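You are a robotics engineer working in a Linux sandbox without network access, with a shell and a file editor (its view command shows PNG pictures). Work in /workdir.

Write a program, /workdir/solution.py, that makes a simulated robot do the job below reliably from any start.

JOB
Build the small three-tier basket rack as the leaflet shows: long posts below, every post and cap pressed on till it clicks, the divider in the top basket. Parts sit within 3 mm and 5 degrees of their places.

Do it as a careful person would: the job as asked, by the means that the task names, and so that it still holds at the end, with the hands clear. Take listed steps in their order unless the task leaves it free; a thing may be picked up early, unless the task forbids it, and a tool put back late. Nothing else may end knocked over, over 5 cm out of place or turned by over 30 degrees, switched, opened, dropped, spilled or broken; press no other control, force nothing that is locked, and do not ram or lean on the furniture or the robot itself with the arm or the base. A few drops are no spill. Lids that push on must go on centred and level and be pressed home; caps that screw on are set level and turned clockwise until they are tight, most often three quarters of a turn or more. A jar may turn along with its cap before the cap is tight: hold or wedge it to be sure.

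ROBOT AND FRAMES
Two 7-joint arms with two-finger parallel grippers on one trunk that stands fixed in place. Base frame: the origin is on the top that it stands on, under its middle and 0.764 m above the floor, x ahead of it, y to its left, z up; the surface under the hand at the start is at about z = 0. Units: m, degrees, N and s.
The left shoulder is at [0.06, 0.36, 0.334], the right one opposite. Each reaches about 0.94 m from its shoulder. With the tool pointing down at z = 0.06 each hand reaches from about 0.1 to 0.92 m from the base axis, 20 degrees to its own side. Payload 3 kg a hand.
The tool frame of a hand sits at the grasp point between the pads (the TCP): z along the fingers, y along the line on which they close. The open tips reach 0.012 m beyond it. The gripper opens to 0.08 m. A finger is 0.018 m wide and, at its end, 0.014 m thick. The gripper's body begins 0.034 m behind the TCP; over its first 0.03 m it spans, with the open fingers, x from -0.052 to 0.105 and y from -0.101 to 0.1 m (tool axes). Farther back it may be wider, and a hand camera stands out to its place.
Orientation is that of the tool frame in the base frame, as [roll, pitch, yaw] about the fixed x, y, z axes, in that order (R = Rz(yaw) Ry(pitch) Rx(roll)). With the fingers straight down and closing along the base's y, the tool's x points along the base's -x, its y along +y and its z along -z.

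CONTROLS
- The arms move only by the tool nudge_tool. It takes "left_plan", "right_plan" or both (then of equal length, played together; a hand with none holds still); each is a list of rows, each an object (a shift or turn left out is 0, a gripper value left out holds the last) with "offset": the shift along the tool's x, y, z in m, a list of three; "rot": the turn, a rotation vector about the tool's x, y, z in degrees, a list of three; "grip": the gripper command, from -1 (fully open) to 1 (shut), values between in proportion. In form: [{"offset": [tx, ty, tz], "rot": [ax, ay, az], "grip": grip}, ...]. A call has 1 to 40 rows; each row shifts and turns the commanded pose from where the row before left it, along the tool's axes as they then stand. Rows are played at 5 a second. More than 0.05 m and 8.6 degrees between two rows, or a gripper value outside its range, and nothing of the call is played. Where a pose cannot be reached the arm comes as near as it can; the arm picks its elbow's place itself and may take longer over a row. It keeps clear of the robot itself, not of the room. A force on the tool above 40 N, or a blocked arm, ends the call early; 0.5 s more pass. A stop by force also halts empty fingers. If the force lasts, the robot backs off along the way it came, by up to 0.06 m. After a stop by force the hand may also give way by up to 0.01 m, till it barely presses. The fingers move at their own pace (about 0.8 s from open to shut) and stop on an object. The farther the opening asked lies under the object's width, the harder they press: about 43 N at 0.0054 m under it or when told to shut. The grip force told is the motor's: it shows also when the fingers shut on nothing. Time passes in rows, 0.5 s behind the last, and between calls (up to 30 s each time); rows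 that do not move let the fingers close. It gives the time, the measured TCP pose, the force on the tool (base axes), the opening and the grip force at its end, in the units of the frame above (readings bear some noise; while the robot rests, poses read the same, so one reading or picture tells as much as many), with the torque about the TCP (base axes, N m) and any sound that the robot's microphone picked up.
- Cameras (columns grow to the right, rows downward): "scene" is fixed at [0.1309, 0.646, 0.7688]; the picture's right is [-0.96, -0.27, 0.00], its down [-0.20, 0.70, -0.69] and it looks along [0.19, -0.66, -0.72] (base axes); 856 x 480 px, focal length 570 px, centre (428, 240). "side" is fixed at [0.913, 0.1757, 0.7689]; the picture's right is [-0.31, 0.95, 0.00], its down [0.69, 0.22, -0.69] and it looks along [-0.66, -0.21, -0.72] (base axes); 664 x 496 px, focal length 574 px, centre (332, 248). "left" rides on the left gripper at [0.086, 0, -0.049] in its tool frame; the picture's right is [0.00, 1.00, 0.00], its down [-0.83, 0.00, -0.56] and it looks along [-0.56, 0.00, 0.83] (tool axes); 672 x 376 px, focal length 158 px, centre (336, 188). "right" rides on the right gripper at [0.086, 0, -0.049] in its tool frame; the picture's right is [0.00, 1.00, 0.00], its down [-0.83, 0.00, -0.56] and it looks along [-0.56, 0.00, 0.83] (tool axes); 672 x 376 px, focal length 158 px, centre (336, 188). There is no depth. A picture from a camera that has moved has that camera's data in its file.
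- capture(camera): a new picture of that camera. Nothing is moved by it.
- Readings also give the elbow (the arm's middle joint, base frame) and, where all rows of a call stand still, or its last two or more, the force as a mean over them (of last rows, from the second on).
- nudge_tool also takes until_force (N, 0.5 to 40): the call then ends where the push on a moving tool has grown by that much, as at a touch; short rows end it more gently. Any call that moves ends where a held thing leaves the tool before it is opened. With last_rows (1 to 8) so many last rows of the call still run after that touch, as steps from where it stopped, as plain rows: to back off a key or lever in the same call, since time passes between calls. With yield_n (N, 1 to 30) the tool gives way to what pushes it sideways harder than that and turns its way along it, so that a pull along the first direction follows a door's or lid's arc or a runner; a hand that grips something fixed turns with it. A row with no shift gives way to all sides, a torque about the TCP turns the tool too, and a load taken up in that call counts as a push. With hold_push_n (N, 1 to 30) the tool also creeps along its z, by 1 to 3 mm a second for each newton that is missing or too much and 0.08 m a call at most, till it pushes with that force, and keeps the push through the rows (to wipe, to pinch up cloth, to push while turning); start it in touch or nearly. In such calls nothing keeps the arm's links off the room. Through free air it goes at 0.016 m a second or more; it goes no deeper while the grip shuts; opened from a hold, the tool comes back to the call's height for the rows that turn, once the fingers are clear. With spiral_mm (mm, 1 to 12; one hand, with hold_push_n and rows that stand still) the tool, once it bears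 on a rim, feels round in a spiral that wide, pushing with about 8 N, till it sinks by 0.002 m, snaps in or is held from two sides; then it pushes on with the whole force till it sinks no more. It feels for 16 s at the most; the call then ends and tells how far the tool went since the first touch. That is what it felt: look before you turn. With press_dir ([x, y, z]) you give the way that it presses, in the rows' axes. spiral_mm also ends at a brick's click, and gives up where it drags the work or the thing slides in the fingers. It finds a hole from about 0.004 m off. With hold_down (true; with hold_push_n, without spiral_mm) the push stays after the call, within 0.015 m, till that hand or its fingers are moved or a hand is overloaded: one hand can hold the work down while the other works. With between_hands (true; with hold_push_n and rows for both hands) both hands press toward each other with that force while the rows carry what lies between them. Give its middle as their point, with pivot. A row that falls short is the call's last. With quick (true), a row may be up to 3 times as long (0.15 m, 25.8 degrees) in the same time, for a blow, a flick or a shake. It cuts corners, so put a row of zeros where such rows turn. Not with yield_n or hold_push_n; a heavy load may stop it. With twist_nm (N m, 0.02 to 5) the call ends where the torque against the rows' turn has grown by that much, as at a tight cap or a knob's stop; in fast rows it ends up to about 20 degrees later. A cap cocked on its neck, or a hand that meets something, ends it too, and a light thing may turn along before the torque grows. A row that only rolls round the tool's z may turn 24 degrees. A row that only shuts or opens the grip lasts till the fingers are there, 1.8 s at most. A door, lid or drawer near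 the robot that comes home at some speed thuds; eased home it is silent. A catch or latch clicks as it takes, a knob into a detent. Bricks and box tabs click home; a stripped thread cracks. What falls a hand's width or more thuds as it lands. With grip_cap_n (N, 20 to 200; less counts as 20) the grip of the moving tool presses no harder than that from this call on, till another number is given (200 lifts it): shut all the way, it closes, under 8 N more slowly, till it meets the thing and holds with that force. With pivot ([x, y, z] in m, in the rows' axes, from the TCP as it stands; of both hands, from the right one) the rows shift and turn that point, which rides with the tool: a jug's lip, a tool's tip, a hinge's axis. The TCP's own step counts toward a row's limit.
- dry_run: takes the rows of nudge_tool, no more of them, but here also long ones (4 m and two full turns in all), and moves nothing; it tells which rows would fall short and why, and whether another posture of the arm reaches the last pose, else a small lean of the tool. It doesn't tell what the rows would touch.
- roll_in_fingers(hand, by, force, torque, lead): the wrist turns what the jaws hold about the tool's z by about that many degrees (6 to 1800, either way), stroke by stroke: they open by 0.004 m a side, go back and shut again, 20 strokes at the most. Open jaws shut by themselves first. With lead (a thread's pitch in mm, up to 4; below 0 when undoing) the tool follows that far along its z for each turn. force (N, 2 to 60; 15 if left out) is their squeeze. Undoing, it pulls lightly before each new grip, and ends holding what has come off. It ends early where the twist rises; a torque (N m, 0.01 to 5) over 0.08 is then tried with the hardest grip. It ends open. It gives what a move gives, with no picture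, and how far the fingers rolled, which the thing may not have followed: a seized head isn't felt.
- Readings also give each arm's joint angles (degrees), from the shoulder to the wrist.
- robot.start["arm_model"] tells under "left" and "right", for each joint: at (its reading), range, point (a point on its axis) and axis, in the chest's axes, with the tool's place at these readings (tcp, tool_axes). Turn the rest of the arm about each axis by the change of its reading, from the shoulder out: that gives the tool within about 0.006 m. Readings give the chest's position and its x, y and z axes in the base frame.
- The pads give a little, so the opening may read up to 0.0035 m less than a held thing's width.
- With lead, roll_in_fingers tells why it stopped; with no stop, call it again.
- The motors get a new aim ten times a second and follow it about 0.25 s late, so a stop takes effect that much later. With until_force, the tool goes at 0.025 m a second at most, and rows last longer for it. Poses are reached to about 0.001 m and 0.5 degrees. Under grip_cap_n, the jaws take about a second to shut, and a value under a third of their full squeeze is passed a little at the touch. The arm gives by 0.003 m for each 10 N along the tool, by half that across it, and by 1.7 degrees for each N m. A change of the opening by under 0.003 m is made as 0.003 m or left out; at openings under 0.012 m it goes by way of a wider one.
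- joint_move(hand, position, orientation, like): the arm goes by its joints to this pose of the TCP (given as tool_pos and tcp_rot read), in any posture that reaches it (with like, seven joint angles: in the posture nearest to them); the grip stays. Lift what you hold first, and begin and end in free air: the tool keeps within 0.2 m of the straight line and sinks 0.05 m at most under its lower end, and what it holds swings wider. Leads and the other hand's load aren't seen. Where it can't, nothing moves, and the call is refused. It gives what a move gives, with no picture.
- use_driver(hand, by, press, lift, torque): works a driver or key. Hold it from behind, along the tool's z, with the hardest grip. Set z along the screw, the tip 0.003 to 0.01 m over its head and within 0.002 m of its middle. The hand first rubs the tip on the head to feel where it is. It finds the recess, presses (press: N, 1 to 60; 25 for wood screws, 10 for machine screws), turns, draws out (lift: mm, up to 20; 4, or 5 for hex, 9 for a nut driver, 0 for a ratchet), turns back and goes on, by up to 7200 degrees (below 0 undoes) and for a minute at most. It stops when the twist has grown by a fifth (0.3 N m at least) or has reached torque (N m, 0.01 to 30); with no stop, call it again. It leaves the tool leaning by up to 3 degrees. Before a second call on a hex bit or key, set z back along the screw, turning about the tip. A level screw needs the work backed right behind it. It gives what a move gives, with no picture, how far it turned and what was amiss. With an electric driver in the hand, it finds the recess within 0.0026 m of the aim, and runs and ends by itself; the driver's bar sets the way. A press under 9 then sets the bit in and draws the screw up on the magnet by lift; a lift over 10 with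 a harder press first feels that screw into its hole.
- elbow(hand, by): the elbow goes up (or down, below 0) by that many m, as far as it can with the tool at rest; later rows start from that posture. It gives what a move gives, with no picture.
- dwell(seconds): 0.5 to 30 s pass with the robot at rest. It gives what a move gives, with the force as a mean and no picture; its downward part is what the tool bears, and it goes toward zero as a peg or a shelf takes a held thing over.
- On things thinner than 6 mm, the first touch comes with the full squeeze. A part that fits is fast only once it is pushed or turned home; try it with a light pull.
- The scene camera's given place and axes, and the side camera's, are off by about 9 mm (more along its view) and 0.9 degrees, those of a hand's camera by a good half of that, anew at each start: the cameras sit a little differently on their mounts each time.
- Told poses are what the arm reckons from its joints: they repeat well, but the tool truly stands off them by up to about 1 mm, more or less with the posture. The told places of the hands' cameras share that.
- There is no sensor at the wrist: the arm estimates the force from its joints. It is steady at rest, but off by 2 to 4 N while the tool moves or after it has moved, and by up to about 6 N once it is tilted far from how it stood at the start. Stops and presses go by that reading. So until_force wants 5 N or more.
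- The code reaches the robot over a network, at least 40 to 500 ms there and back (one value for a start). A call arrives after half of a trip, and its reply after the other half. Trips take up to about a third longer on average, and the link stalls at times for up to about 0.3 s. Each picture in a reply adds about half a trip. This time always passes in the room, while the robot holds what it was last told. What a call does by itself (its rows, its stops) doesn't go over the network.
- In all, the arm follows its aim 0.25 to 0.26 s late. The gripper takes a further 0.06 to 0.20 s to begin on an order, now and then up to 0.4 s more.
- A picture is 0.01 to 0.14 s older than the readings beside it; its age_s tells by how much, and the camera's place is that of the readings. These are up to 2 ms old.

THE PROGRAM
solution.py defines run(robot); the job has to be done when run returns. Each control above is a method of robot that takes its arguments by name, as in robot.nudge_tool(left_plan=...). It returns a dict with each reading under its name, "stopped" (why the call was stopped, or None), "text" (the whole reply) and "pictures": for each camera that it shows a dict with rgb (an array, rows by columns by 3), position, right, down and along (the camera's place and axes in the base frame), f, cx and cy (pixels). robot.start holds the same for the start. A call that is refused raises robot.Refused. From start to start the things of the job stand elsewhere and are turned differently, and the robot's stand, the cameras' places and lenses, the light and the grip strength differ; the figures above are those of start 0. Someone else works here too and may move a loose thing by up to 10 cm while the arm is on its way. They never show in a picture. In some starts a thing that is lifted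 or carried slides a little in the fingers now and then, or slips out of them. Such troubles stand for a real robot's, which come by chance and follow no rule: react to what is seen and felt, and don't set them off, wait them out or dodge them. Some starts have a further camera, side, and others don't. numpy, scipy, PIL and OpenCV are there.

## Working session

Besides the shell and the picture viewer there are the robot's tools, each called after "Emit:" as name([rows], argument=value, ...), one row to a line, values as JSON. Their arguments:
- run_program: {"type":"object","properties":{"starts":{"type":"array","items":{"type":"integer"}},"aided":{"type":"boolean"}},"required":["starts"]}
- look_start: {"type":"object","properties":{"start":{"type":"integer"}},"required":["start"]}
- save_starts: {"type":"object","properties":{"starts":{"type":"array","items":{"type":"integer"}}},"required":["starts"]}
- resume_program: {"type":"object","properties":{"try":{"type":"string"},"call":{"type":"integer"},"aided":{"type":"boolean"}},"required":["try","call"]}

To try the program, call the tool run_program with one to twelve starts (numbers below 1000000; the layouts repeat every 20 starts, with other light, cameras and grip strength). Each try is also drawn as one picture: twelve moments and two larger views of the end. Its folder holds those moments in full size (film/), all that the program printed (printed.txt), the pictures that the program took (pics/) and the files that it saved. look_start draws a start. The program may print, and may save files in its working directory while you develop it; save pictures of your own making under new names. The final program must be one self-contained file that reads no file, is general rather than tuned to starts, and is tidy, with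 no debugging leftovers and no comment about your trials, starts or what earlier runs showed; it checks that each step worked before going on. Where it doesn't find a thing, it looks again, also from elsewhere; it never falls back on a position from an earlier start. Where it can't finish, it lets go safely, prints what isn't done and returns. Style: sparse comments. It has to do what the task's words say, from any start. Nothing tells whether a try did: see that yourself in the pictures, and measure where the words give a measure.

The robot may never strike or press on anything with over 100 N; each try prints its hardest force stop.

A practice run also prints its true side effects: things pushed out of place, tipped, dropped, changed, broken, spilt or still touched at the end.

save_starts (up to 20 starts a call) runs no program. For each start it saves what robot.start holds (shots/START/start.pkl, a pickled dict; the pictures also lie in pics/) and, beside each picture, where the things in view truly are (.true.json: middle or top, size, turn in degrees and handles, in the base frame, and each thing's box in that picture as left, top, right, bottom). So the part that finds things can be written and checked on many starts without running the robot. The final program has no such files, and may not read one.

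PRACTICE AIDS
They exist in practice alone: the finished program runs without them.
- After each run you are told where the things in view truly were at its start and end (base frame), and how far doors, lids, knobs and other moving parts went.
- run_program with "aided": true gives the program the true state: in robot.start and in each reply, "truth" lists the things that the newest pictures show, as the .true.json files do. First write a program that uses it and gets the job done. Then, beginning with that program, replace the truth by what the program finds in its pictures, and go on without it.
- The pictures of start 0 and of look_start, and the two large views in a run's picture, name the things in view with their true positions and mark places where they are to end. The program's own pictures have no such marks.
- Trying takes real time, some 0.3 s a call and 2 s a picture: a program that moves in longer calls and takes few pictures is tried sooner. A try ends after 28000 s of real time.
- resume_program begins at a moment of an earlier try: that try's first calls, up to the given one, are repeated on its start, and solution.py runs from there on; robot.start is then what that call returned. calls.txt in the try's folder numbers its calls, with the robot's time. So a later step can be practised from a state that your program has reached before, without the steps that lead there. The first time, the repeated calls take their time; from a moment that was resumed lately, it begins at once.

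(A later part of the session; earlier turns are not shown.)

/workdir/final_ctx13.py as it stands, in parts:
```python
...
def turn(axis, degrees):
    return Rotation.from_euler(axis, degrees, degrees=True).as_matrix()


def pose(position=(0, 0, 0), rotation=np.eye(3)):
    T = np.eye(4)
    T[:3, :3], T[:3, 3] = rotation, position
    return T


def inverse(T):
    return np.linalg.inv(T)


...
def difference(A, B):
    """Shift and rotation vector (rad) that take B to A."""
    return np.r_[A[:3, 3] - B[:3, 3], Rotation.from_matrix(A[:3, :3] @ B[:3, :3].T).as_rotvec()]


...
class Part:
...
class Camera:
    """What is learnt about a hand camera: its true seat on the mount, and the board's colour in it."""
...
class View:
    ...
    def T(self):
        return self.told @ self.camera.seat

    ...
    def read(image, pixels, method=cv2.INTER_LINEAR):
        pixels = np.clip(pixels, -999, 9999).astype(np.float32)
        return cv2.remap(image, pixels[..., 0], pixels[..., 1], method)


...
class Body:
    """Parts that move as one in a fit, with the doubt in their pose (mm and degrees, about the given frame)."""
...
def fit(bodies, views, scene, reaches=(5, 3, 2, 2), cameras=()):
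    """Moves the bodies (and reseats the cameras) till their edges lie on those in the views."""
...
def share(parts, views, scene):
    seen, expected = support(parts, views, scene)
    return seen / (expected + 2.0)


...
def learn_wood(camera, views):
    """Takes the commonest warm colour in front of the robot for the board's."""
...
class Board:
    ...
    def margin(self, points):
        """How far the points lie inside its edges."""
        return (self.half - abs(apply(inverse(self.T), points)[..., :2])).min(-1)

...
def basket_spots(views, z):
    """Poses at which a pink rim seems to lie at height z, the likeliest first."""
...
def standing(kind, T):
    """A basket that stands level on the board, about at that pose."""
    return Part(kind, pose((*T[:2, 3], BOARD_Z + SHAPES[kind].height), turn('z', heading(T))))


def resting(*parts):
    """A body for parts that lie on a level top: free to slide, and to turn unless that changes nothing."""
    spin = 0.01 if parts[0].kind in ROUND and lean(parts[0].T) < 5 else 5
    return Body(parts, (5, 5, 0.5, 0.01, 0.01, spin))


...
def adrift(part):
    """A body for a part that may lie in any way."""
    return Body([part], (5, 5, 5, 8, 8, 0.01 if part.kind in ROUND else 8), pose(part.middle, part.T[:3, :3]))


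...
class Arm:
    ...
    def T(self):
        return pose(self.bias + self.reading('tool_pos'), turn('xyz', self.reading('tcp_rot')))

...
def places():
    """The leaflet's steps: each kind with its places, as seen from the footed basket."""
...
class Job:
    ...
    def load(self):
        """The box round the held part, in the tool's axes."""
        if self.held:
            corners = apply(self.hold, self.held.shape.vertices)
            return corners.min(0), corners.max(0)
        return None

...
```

View /workdir/runs/033_start124/film.png

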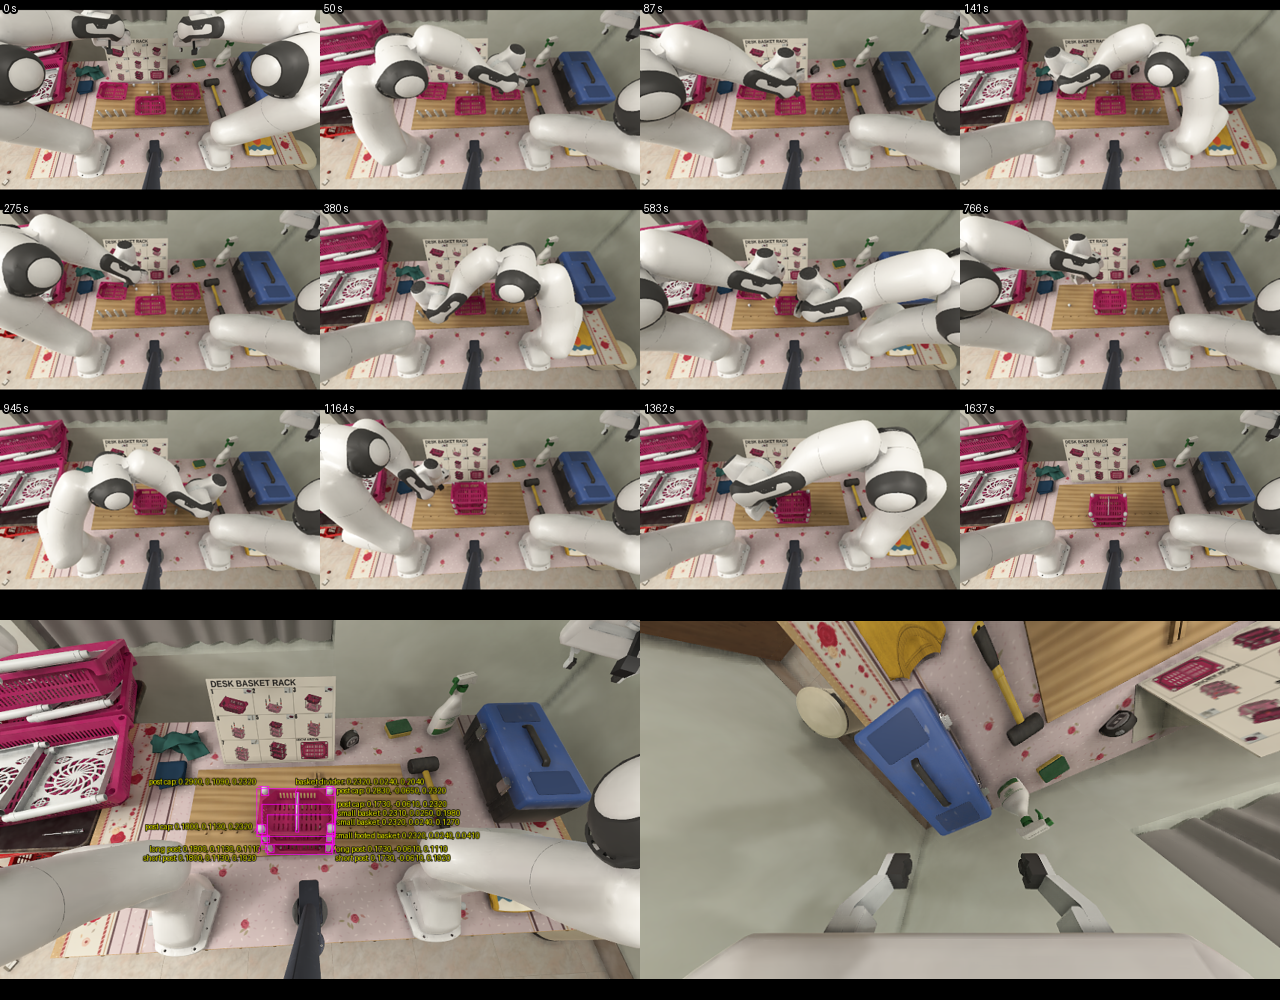

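```bash
cd /workdir && ls runs/033_start124/pics | head -4; cat runs/033_start124/pics/$(ls runs/033_start124/pics | grep json | head -1) | head -c 600; echo; python3 - <<'E'
import json,glob,re
for s in (124,121):
    calls=[l.split() for l in open(f'runs/033_start{s}/calls.txt')]
    caps=[(c[0],c[1]) for c in calls if len(c)>3 and c[3]=='capture']
    fs=sorted(glob.glob(f'runs/033_start{s}/pics/*.json'))
    print(s,len(caps),len(fs))
    for (n,t),f in zip(caps,fs[-len(caps):]):
        if float(t)>(1120 if s==124 else 1000):
            j=json.load(open(f)); p=j.get('position') or j.get('camera',{}).get('position')
            print(' ',n,t,f.split('/')[-1][:-5],[round(x,2) for x in p] if p else None)
E
```

```text
000_left.json
000_left.png
000_right.json
000_right.png
{"position": [0.477, 0.2091, 0.3477], "right": [0.0015, 1.0, -0.0019], "down": [0.8268, -0.0002, 0.5626], "along": [0.5626, -0.0024, -0.8268], "f": 158.4, "cx": 336.0, "cy": 188.0, "age_s": 0.04}
124 120 124
  617 1123.4 674_left [0.29, -0.0, 0.32]
  622 1132.6 679_left [0.37, 0.13, 0.27]
  628 1143.0 685_left [0.44, -0.0, 0.32]
  631 1157.4 688_left [0.52, 0.29, 0.12]
  640 1172.7 698_left [0.36, 0.18, 0.33]
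  650 1187.0 708_left [0.36, 0.18, 0.31]
  662 1202.5 720_left [0.36, 0.18, 0.34]
  674 1232.2 733_right [0.27, 0.26, 0.12]
  683 1247.8 742_right [0.36, -0.15, 0.33]
  690 1258.3 749_right [0.36, -0.15, 0.3]
  701 1272.2 760_right [0.36, -0.15, 0.34]
  703 1288.5 762_right [0.37, -0.09, 0.29]
  717 1315.1 777_right [0.24, 0.02, 0.32]
  722 1324.5 782_right [0.31, -0.11, 0.27]
  728 1335.2 788_right [0.39, 0.02, 0.32]
  732 1345.8 792_right [0.49, 0.1, 0.06]
  741 1362.6 802_right [0.25, 0.18, 0.26]
  747 1372.4 808_right [0.25, 0.18, 0.24]
  758 1387.2 819_right [0.25, 0.18, 0.28]
  763 1405.8 824_right [0.32, -0.11, 0.3]
  778 1433.2 839_right [0.24, 0.04, 0.32]
  783 1442.5 845_right [0.31, -0.09, 0.27]
  788 1451.9 850_right [0.39, 0.04, 0.32]
  794 1467.1 856_right [0.42, -0.0, 0.09]
  805 1488.2 867_right [0.27, -0.06, 0.3]
  817 1505.0 879_right [0.27, -0.06, 0.3]
  829 1521.6 892_right [0.27, -0.06, 0.3]
  836 1532.1 899_right [0.27, -0.06, 0.28]
  848 1547.5 911_right [0.27, -0.06, 0.31]
  853 1560.5 916_right [0.37, -0.04, 0.15]
  863 1576.5 926_right [0.15, 0.03, 0.34]
  873 1591.0 936_right [0.15, 0.03, 0.32]
  881 1606.2 945_right [0.24, 0.07, 0.32]
  884 1612.5 948_right [0.31, -0.06, 0.32]
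  888 1620.2 952_right [0.39, 0.07, 0.32]
121 121 125
  551 1006.2 610_left [0.21, 0.11, 0.35]
  553 1008.9 612_left [0.21, 0.11, 0.28]
  563 1023.0 622_left [0.21, 0.11, 0.26]
  574 1038.0 633_left [0.21, 0.11, 0.32]
  586 1068.2 646_right [0.34, 0.31, 0.12]
  596 1088.8 656_right [0.29, -0.14, 0.35]
  600 1095.7 660_right [0.37, -0.17, 0.28]
  604 1102.7 665_right [0.37, -0.17, 0.26]
  613 1121.0 674_right [0.29, -0.04, 0.32]
  619 1131.6 680_right [0.36, -0.17, 0.27]
  626 1143.5 687_right [0.44, -0.04, 0.32]
  631 1165.0 693_right [0.25, 0.16, 0.12]
  640 1182.2 702_right [0.44, 0.03, 0.33]
  650 1196.6 712_right [0.44, 0.03, 0.31]
  662 1212.1 724_right [0.44, 0.03, 0.34]
  666 1223.0 728_right [0.37, -0.36, 0.12]
  673 1234.6 736_right [0.36, -0.22, 0.33]
  683 1248.8 746_right [0.36, -0.22, 0.31]
  693 1262.3 756_right [0.36, -0.22, 0.34]
  697 1270.5 760_right [0.52, -0.33, 0.12]
  710 1293.5 774_right [0.18, 0.02, 0.33]
  717 1304.2 781_right [0.18, 0.02, 0.31]
  726 1316.4 790_right [0.18, 0.02, 0.34]
  742 1347.0 806_left [0.41, 0.1, 0.07]
  753 1366.7 818_left [0.32, 0.01, 0.32]
  758 1375.9 823_left [0.39, 0.14, 0.32]
  763 1385.2 828_left [0.47, 0.01, 0.32]
  768 1420.2 833_left [0.38, 0.06, 0.3]
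  782 1448.6 848_left [0.25, -0.09, 0.32]
  786 1456.5 852_left [0.33, 0.03, 0.27]
  790 1464.6 856_left [0.4, -0.09, 0.32]
  798 1493.0 864_left [0.37, -0.0, 0.15]
  804 1507.6 871_left [0.3, -0.02, 0.32]
  809 1516.9 876_left [0.37, 0.11, 0.37]
  814 1525.9 881_left [0.45, -0.02, 0.32]
  822 1555.8 889_left [0.37, -0.0, 0.15]
  848 1609.5 916_left [0.23, -0.19, 0.36]
  858 1624.1 926_left [0.23, -0.19, 0.34]
  866 1635.4 934_left [0.23, -0.19, 0.37]
  879 1664.8 947_left [0.38, -0.11, 0.16]
  887 1678.5 956_left [0.19, -0.08, 0.34]
  893 1689.6 962_left [0.19, -0.08, 0.34]
  903 1704.3 972_left [0.19, -0.08, 0.32]
  909 1716.2 978_left [0.24, -0.12, 0.32]
  912 1722.5 981_left [0.31, 0.01, 0.32]
  915 1728.8 984_left [0.39, -0.12, 0.32]
```

```bash
cd /workdir && python3 - <<'E'
from PIL import Image, ImageDraw
L=[(124,'762_right'),(124,'777_right'),(124,'782_right'),(124,'792_right'),(124,'824_right'),(124,'845_right'),
   (121,'806_left'),(121,'818_left'),(121,'833_left'),(121,'848_left'),(121,'864_left'),(121,'889_left')]
S=Image.new('RGB',(3*500,4*280))
for i,(s,n) in enumerate(L):
    im=Image.open(f'runs/033_start{s}/pics/{n}.png').convert('RGB').resize((500,280)); ImageDraw.Draw(im).text((4,4),f'{s} {n}',fill='yellow')
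    S.paste(im,(i%3*500,i//3*280))
S.save('v/shift_check.png')
E
sed -n 700,718p runs/033_start124/calls.txt | tr '\n' ';'
```

```text
700 1271.8 s nudge_tool;701 1272.2 s capture;702 1288.1 s nudge_tool;703 1288.5 s capture;704 1290.2 s nudge_tool;705 1293.0 s nudge_tool;706 1294.5 s nudge_tool;707 1298.0 s nudge_tool;708 1299.2 s nudge_tool;709 1300.7 s nudge_tool;710 1302.6 s nudge_tool;711 1304.5 s nudge_tool;712 1307.4 s nudge_tool;713 1309.0 s joint_move;714 1311.8 s nudge_tool;715 1313.2 s joint_move;716 1314.6 s nudge_tool;717 1315.1 s capture;718 1318.2 s nudge_tool;
```

View /workdir/v/shift_check.png

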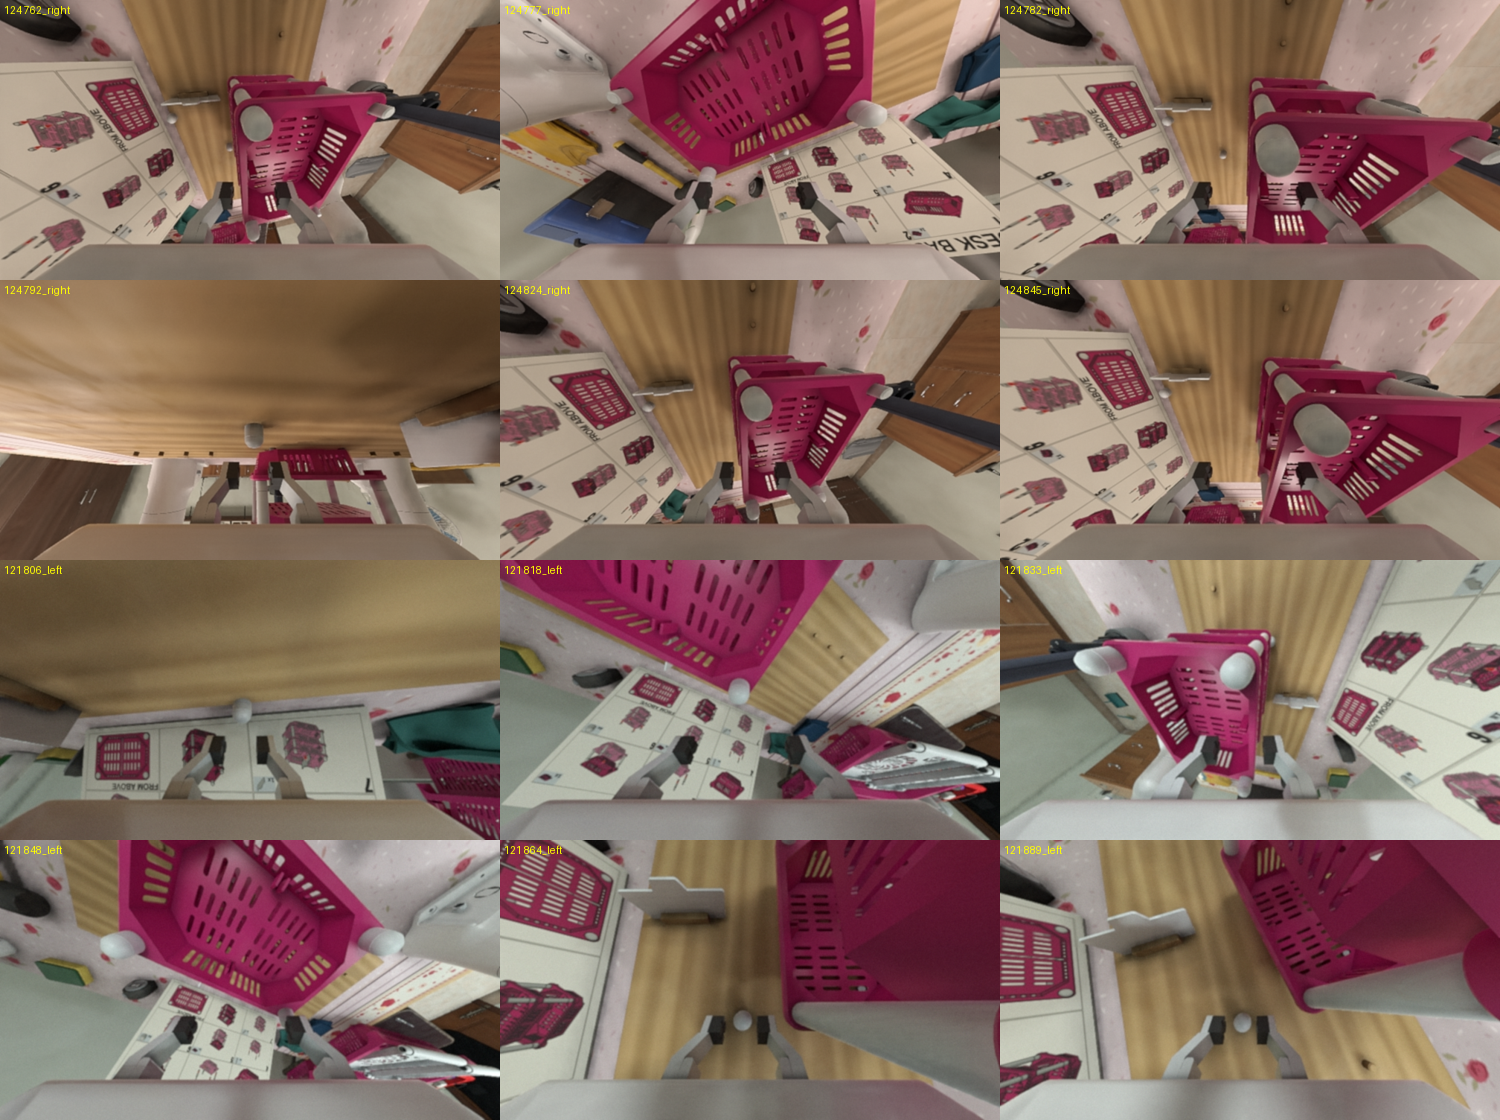

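```bash
cd /workdir && sed -n 1,40p d10.py; grep -n "def place_rack" -A8 src/e_plan.py; sed -n 32,56p src/e_plan.py; sed -n 136,157p src/e_plan.py
```

```text
from c7 import *
def files(run):
    return sorted((f for f in glob.glob(f'runs/{run}/pics/*.json') if 'true' not in f and '000_' not in f),key=lambda f:int(f.split('/')[-1].split('_')[0]))
def views_of(run,a,b):
    R=load(run); seats={r['hand']:(r['seat'],r['wood']) for r in R}; out=[]
    for f in files(run):
        n=int(f.split('/')[-1].split('_')[0])
        if a<=n<=b:
            d=json.load(open(f)); c=Camera(); c.seat,c.wood=seats['left' if 'left' in f else 'right']
            v=View(dict(d,rgb=np.array(Image.open(f[:-4]+'png').convert('RGB'))),c,0.08); v.n=n; out.append(v)
    return out
END={3:(0.443,-0.005,0.018),5:(0.484,-0.07,0.021),7:(0.306,-0.038,0.21),10:(0.496,0.04,0.011),14:(0.535,-0.002,0.058)}
if __name__=='__main__':
    ims=[]
    for s,P in END.items():
        run=f'032_start{s}'; last=int(files(run)[-1].split('/')[-1].split('_')[0]); V=views_of(run,last-110,last); P=np.array(P); k=0
        for v in nearest(V,P,12)[::3][:4]:
            x,y=(v.project(P[None])[0][0]).astype(int); im=cv2.copyMakeBorder(v.rgb.astype(np.uint8),70,70,80,80,0)[y:y+110+30,x:x+160][15:125]
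            im=cv2.resize(im,None,fx=2,fy=2,interpolation=cv2.INTER_CUBIC)[...,::-1].copy(); cv2.putText(im,f'{s}',(2,14),0,0.5,(0,255,0)); ims.append(im); k+=1
        ims+=[ims[-1]*0]*(4-k)
    sheet(ims,4,'v/c1.png')
557:    def place_rack(self, T):
558-        change = T @ inverse(self.rack[0].T)
559-        for part in self.rack:
560-            part.T = change @ part.T
561-
562-    def attach(self, part, place):
563-        """Counts a part to the rack."""
564-        slots = self.to_do[0][1]
565-        slots.pop(np.argmin([apart(part.kind, place, T) for T in slots]))
    """Tool poses in the part's axes, each with its drawback. Light ones serve only to put it elsewhere."""
    if part.fallen:
        return fallen_grasps(part, light) if part.kind in ROUND else edge_grasps(part)
    kind, pitches = part.kind, (0, -10, 10, -20, 20, -30, 30, -45, 45, -60, 60)
    if part.shape.pink:
        # The pads take a wall under the rim's lip; the middle of the long walls bears the divider's guides.
        walls = [(0, -0.025, 0.061), (0, 0.025, 0.061), (90, 0, 0.0933)]
        found = [(pose(rotation=turn('z', side)) @ pose((x, y, 0), turn('x', -WALL_SLOPE))
                  @ pose(UP * -(0.0163 + abs(pitch) / 6000), pointing(yaw, pitch)), abs(pitch) / 10 + side / 200)
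                 for (side, x, y), yaw, pitch in product(walls, (0, 180), (0, 15, -8, 30))]
    elif kind == 'divider':
        # A hand that leans outward has to hold it high to clear the caps.
        ways = [*product([0], [0.052], range(0, 41, 5)), *product([0.03], [0.04], range(-40, 11, 5)),
                *product([0.04], [0.044], (20, 25))]
        found = [(pose((sign * x, 0, z), pointing(0, sign * pitch)), x * 30 + abs(pitch) / 30)
                 for (x, z, pitch), sign in product(ways, (1, -1))]
    elif kind == 'cap':
        ways = product((0.0025, 0.006, 0.009), pitches[:7], (0, -12, 12)) if light else product([0.0025], pitches, [0])
        found = [(pose((0, 0, tips + overreach(pitch)), pointing(0, pitch, roll)),
                  abs(pitch) / 20 + abs(roll) / 8 + (tips - 0.0025) * 100) for tips, pitch, roll in ways]
    else:
        found = [(pose((0, 0, LENGTH[kind] - 0.028), pointing(0, pitch)), abs(pitch) / 20) for pitch in pitches]
    return [Grasp(T, OPENING[kind], drawback) for T, drawback in found]



def centred(kind, hold, grasp):
    """Where the shutting jaws bring a part that lies so in the tool's axes."""
    if kind in ROUND:
        axis = hold[:3, 2]
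        touched = hold[:3, 3] - axis * (axis @ (hold[:3, 3] - UP * 0.004))
        swing = Rotation.align_vectors([axis * ((0, 1, 0) if kind == 'cap' and abs(axis[1]) > 0.75 else (1, 0, 1))], [axis])[0]
    else:
        touched, swing = (hold @ grasp)[:3, 3], Rotation.align_vectors([(0, 1, 0)], [(hold @ grasp)[:3, 1]])[0]
    return pose(touched * (1, 0, 1), swing.as_matrix()) @ pose(-touched) @ hold


def held_as(kind, grasp):
    return inverse(centred(kind, inverse(grasp), grasp))


def gap_to_boxes(points, boxes):
    low, high = np.array(boxes).transpose(1, 0, 2)[:, :, None]
    outside = np.maximum(np.maximum(low - points, points - high), 0)
    return np.sqrt((outside ** 2).sum(2).min(initial=1.0))
```

```bash
cd /workdir && cat > g1.py <<'E'
import sys, glob, json
from PIL import Image
exec(open('final_ctx13.py').read())
np.set_printoptions(precision=1, suppress=True, linewidth=200)
def files(run):
    return sorted((f for f in glob.glob(f'runs/{run}/pics/*.json') if 'true' not in f and '/000_' not in f),key=lambda f:int(f.split('/')[-1].split('_')[0]))
def view(f,cams,opening=0.08):
    return View(dict(json.load(open(f)),rgb=np.array(Image.open(f[:-4]+'png').convert('RGB'))),cams['left' if 'left' in f else 'right'],opening)
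def calibrate(run):
    F=files(run); cams={'left':Camera(),'right':Camera()}
    r=next(i for i,f in enumerate(F) if 'right' in f); e=r
    while e<r+8 and 'right' in F[e] and json.load(open(F[e]))['position'][2]>0.19: e+=1
    V=[view(f,cams) for f in F[:e]]
    learn_wood(cams['left'],V[:3]); board=Board(V[:3]); learn_wood(cams['left'],V[3:r]); learn_wood(cams['right'],V[r:])
    spots=[T for T in basket_spots(V,0.057) if board.margin(T[:3,3])>-0.03]; B=[Part('basket',T) for T in spots[:3]]; C=list(cams.values())
    fit([Body([b],(10,10,4,0.5,0.5,5)) for b in B],V,B,(12,12,8,8,5,5,3,2),C); B.sort(key=lambda b:-b.T[2,3])
    B=[standing(k,b.T) for k,b in zip(('footed basket','basket','basket'),B)]; fit([resting(b) for b in B],V,B,(3,2,2),C)
    return cams
def measure(s,x,y,yaw,pre='033'):
    run=f'{pre}_start{s}'; cams=calibrate(run); V=[view(f,cams) for f in files(run)[-3:]]
    base=standing('footed basket',pose((x,y,0),turn('z',yaw))); rack=[base]+[Part(k,base.T@T) for k,S in places() for T in S]
    div=rack[-1]; top=[p for p in rack if p.kind=='basket'][-1]; caps=[p for p in rack if p.kind=='cap']
    fit([Body(rack,(4,4,0.7,0.25,0.25,2),shown=rack[:-1])],V,rack,(4,3,2,2))
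    fit([Body([top]+caps,(3,3,1,1,1,2))],V,rack,(3,2,2))
    fit([adrift(div)],V,rack,(5,4,3,2,2)); P=places()[-1][1][0]; Pt=inverse(places()[3][1][0])@P
    d=difference(div.T,top.T@Pt)
    print(s,'divider vs top basket mm',d[:3]*1e3,'deg',np.degrees(d[3:]),'share %.2f'%share([div],V,rack),'top',top.T[:2,3]*1e3,'div',div.middle*1e3,flush=True)
    return V,div
END={120:(.311,.019,-90),121:(.26,-.075,-86),122:(.301,.02,-91),123:(.309,.024,-90),124:(.232,.024,-92),125:(.311,.02,-90),126:(.311,.024,-91),127:(.307,-.063,-89),128:(.31,.019,-89),129:(.311,.022,-92),130:(.31,.021,-91),131:(.312,.026,-89)}
if __name__=='__main__':
    for s in map(int,sys.argv[1:]): measure(s,*END[s])
E
(OMP_NUM_THREADS=1 timeout 500 python3 g1.py 128 120 121 122 123 124 > /tmp/g1a.txt 2>&1 &  OMP_NUM_THREADS=1 timeout 500 python3 g1.py 129 131 125 126 127 130 > /tmp/g1b.txt 2>&1; wait); cat /tmp/g1a.txt /tmp/g1b.txt | cut -c1-200
```

```text
128 divider vs top basket mm [1.6 0.2 1.3] deg [-0.2  0.2 -0.2] share 0.77 top [309.8  20.4] div [311.5  20.7 204.9]
120 divider vs top basket mm [-0.7 -0.7  1.2] deg [-0.1  0.2 -0.1] share 0.72 top [311.  19.] div [310.4  18.3 204.6]
121 divider vs top basket mm [ 0.9 -0.4  1.7] deg [-0.6 -0.1 -0.1] share 0.44 top [260.8 -74.7] div [261.6 -74.9 205. ]
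122 divider vs top basket mm [-0.8 -0.   1. ] deg [0.3 0.3 0.3] share 0.69 top [301.3  19.2] div [300.6  19.1 204.5]
123 divider vs top basket mm [-1.3 -0.   0.9] deg [-0.3  0.2  0.1] share 0.72 top [308.6  25.1] div [307.4  25.2 204.4]
124 divider vs top basket mm [ 1.8 -0.3  0.9] deg [ 0.  -0.3 -0.1] share 0.67 top [231.5  24. ] div [233.1  23.6 203.9]
129 divider vs top basket mm [1.4 0.4 1.2] deg [ 1.2 -0.3 -0.1] share 0.53 top [310.8  22.1] div [312.1  22.  204.8]
131 divider vs top basket mm [ 1.6 -0.2  0.8] deg [-0.3  0.   0.1] share 0.71 top [313.1  27.4] div [314.7  27.3 204.3]
125 divider vs top basket mm [-1.4 -0.1  1.1] deg [-0.4  0.4 -0.2] share 0.75 top [311.1  19.6] div [310.   19.7 205.2]
126 divider vs top basket mm [0.6 0.  0.7] deg [ 0.2  0.2 -0. ] share 0.71 top [311.   23.8] div [311.7  23.8 204.2]
127 divider vs top basket mm [-1.  -0.3  1.2] deg [0.1 0.  0.1] share 0.73 top [307.2 -63.5] div [306.1 -64.  205. ]
130 divider vs top basket mm [-1.6 -0.2  2. ] deg [-0.5  0.3 -0.1] share 0.62 top [308.4  21.2] div [307.   21.3 205.1]
```

```bash
cd /workdir && python3 - <<'E'
from PIL import Image, ImageDraw
import glob
S=Image.new('RGB',(4*400,3*300))
for i,s in enumerate(range(120,132)):
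    im=Image.open(sorted(glob.glob(f'runs/033_start{s}/film/*.png'))[-1]).convert('RGB'); w,h=im.size
    im=im.crop((int(w*.22),int(h*.08),int(w*.74),int(h*.78))).resize((400,300),Image.LANCZOS); ImageDraw.Draw(im).text((4,4),str(s),fill='yellow')
    S.paste(im,(i%4*400,i//4*300))
S.save('v/ends.png')
E
cmp solution.py runs/033_start131/solution.py && echo "solution.py is the file that was run"; grep -c "no click was heard" runs/033_start*/printed.txt | tr '\n' ' '; echo; cat runs/033_start*/printed.txt | sed 's/stopped in row.*left the tool.*/part left the fingers/' | sort | uniq -c
```

```text
solution.py is the file that was run
runs/033_start120/printed.txt:0 runs/033_start121/printed.txt:0 runs/033_start122/printed.txt:0 runs/033_start123/printed.txt:0 runs/033_start124/printed.txt:0 runs/033_start125/printed.txt:0 runs/033_start126/printed.txt:0 runs/033_start127/printed.txt:0 runs/033_start128/printed.txt:0 runs/033_start129/printed.txt:0 runs/033_start130/printed.txt:0 runs/033_start131/printed.txt:0 
      2 Setback: left arm: part left the fingers
      1 Setback: no cap is within reach.
      3 Setback: right arm: part left the fingers
      1 Setback: the cap is no longer where it was.
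      1 Setback: the cap lies otherwise than it seemed.
      1 Setback: the right arm falls short.
     12 The rack is built.
```

View /workdir/v/ends.png

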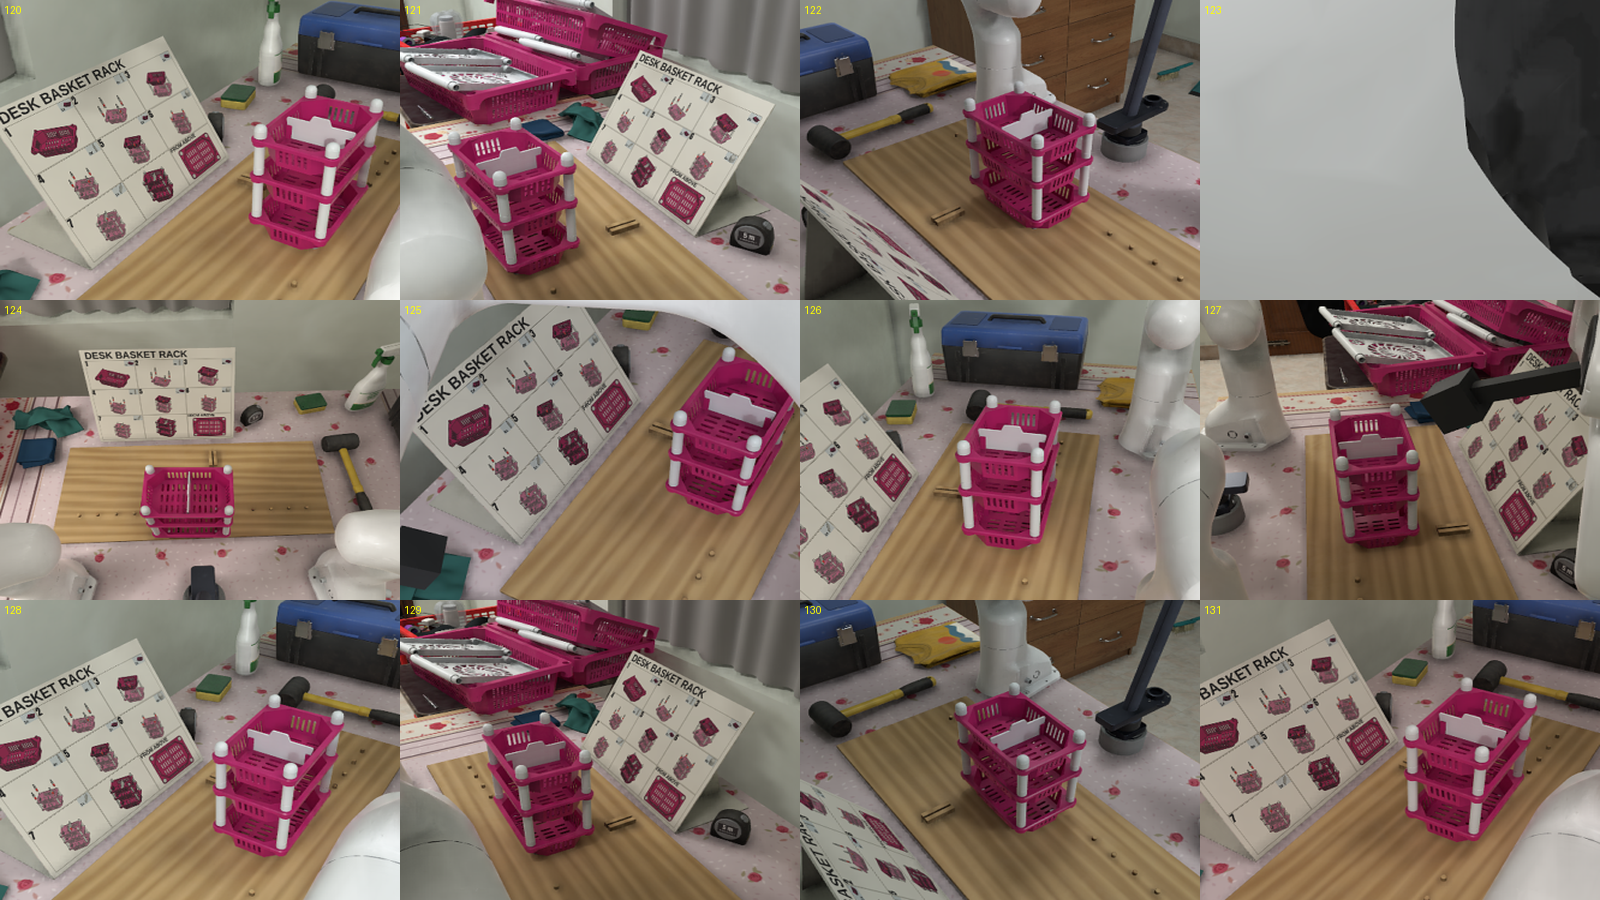

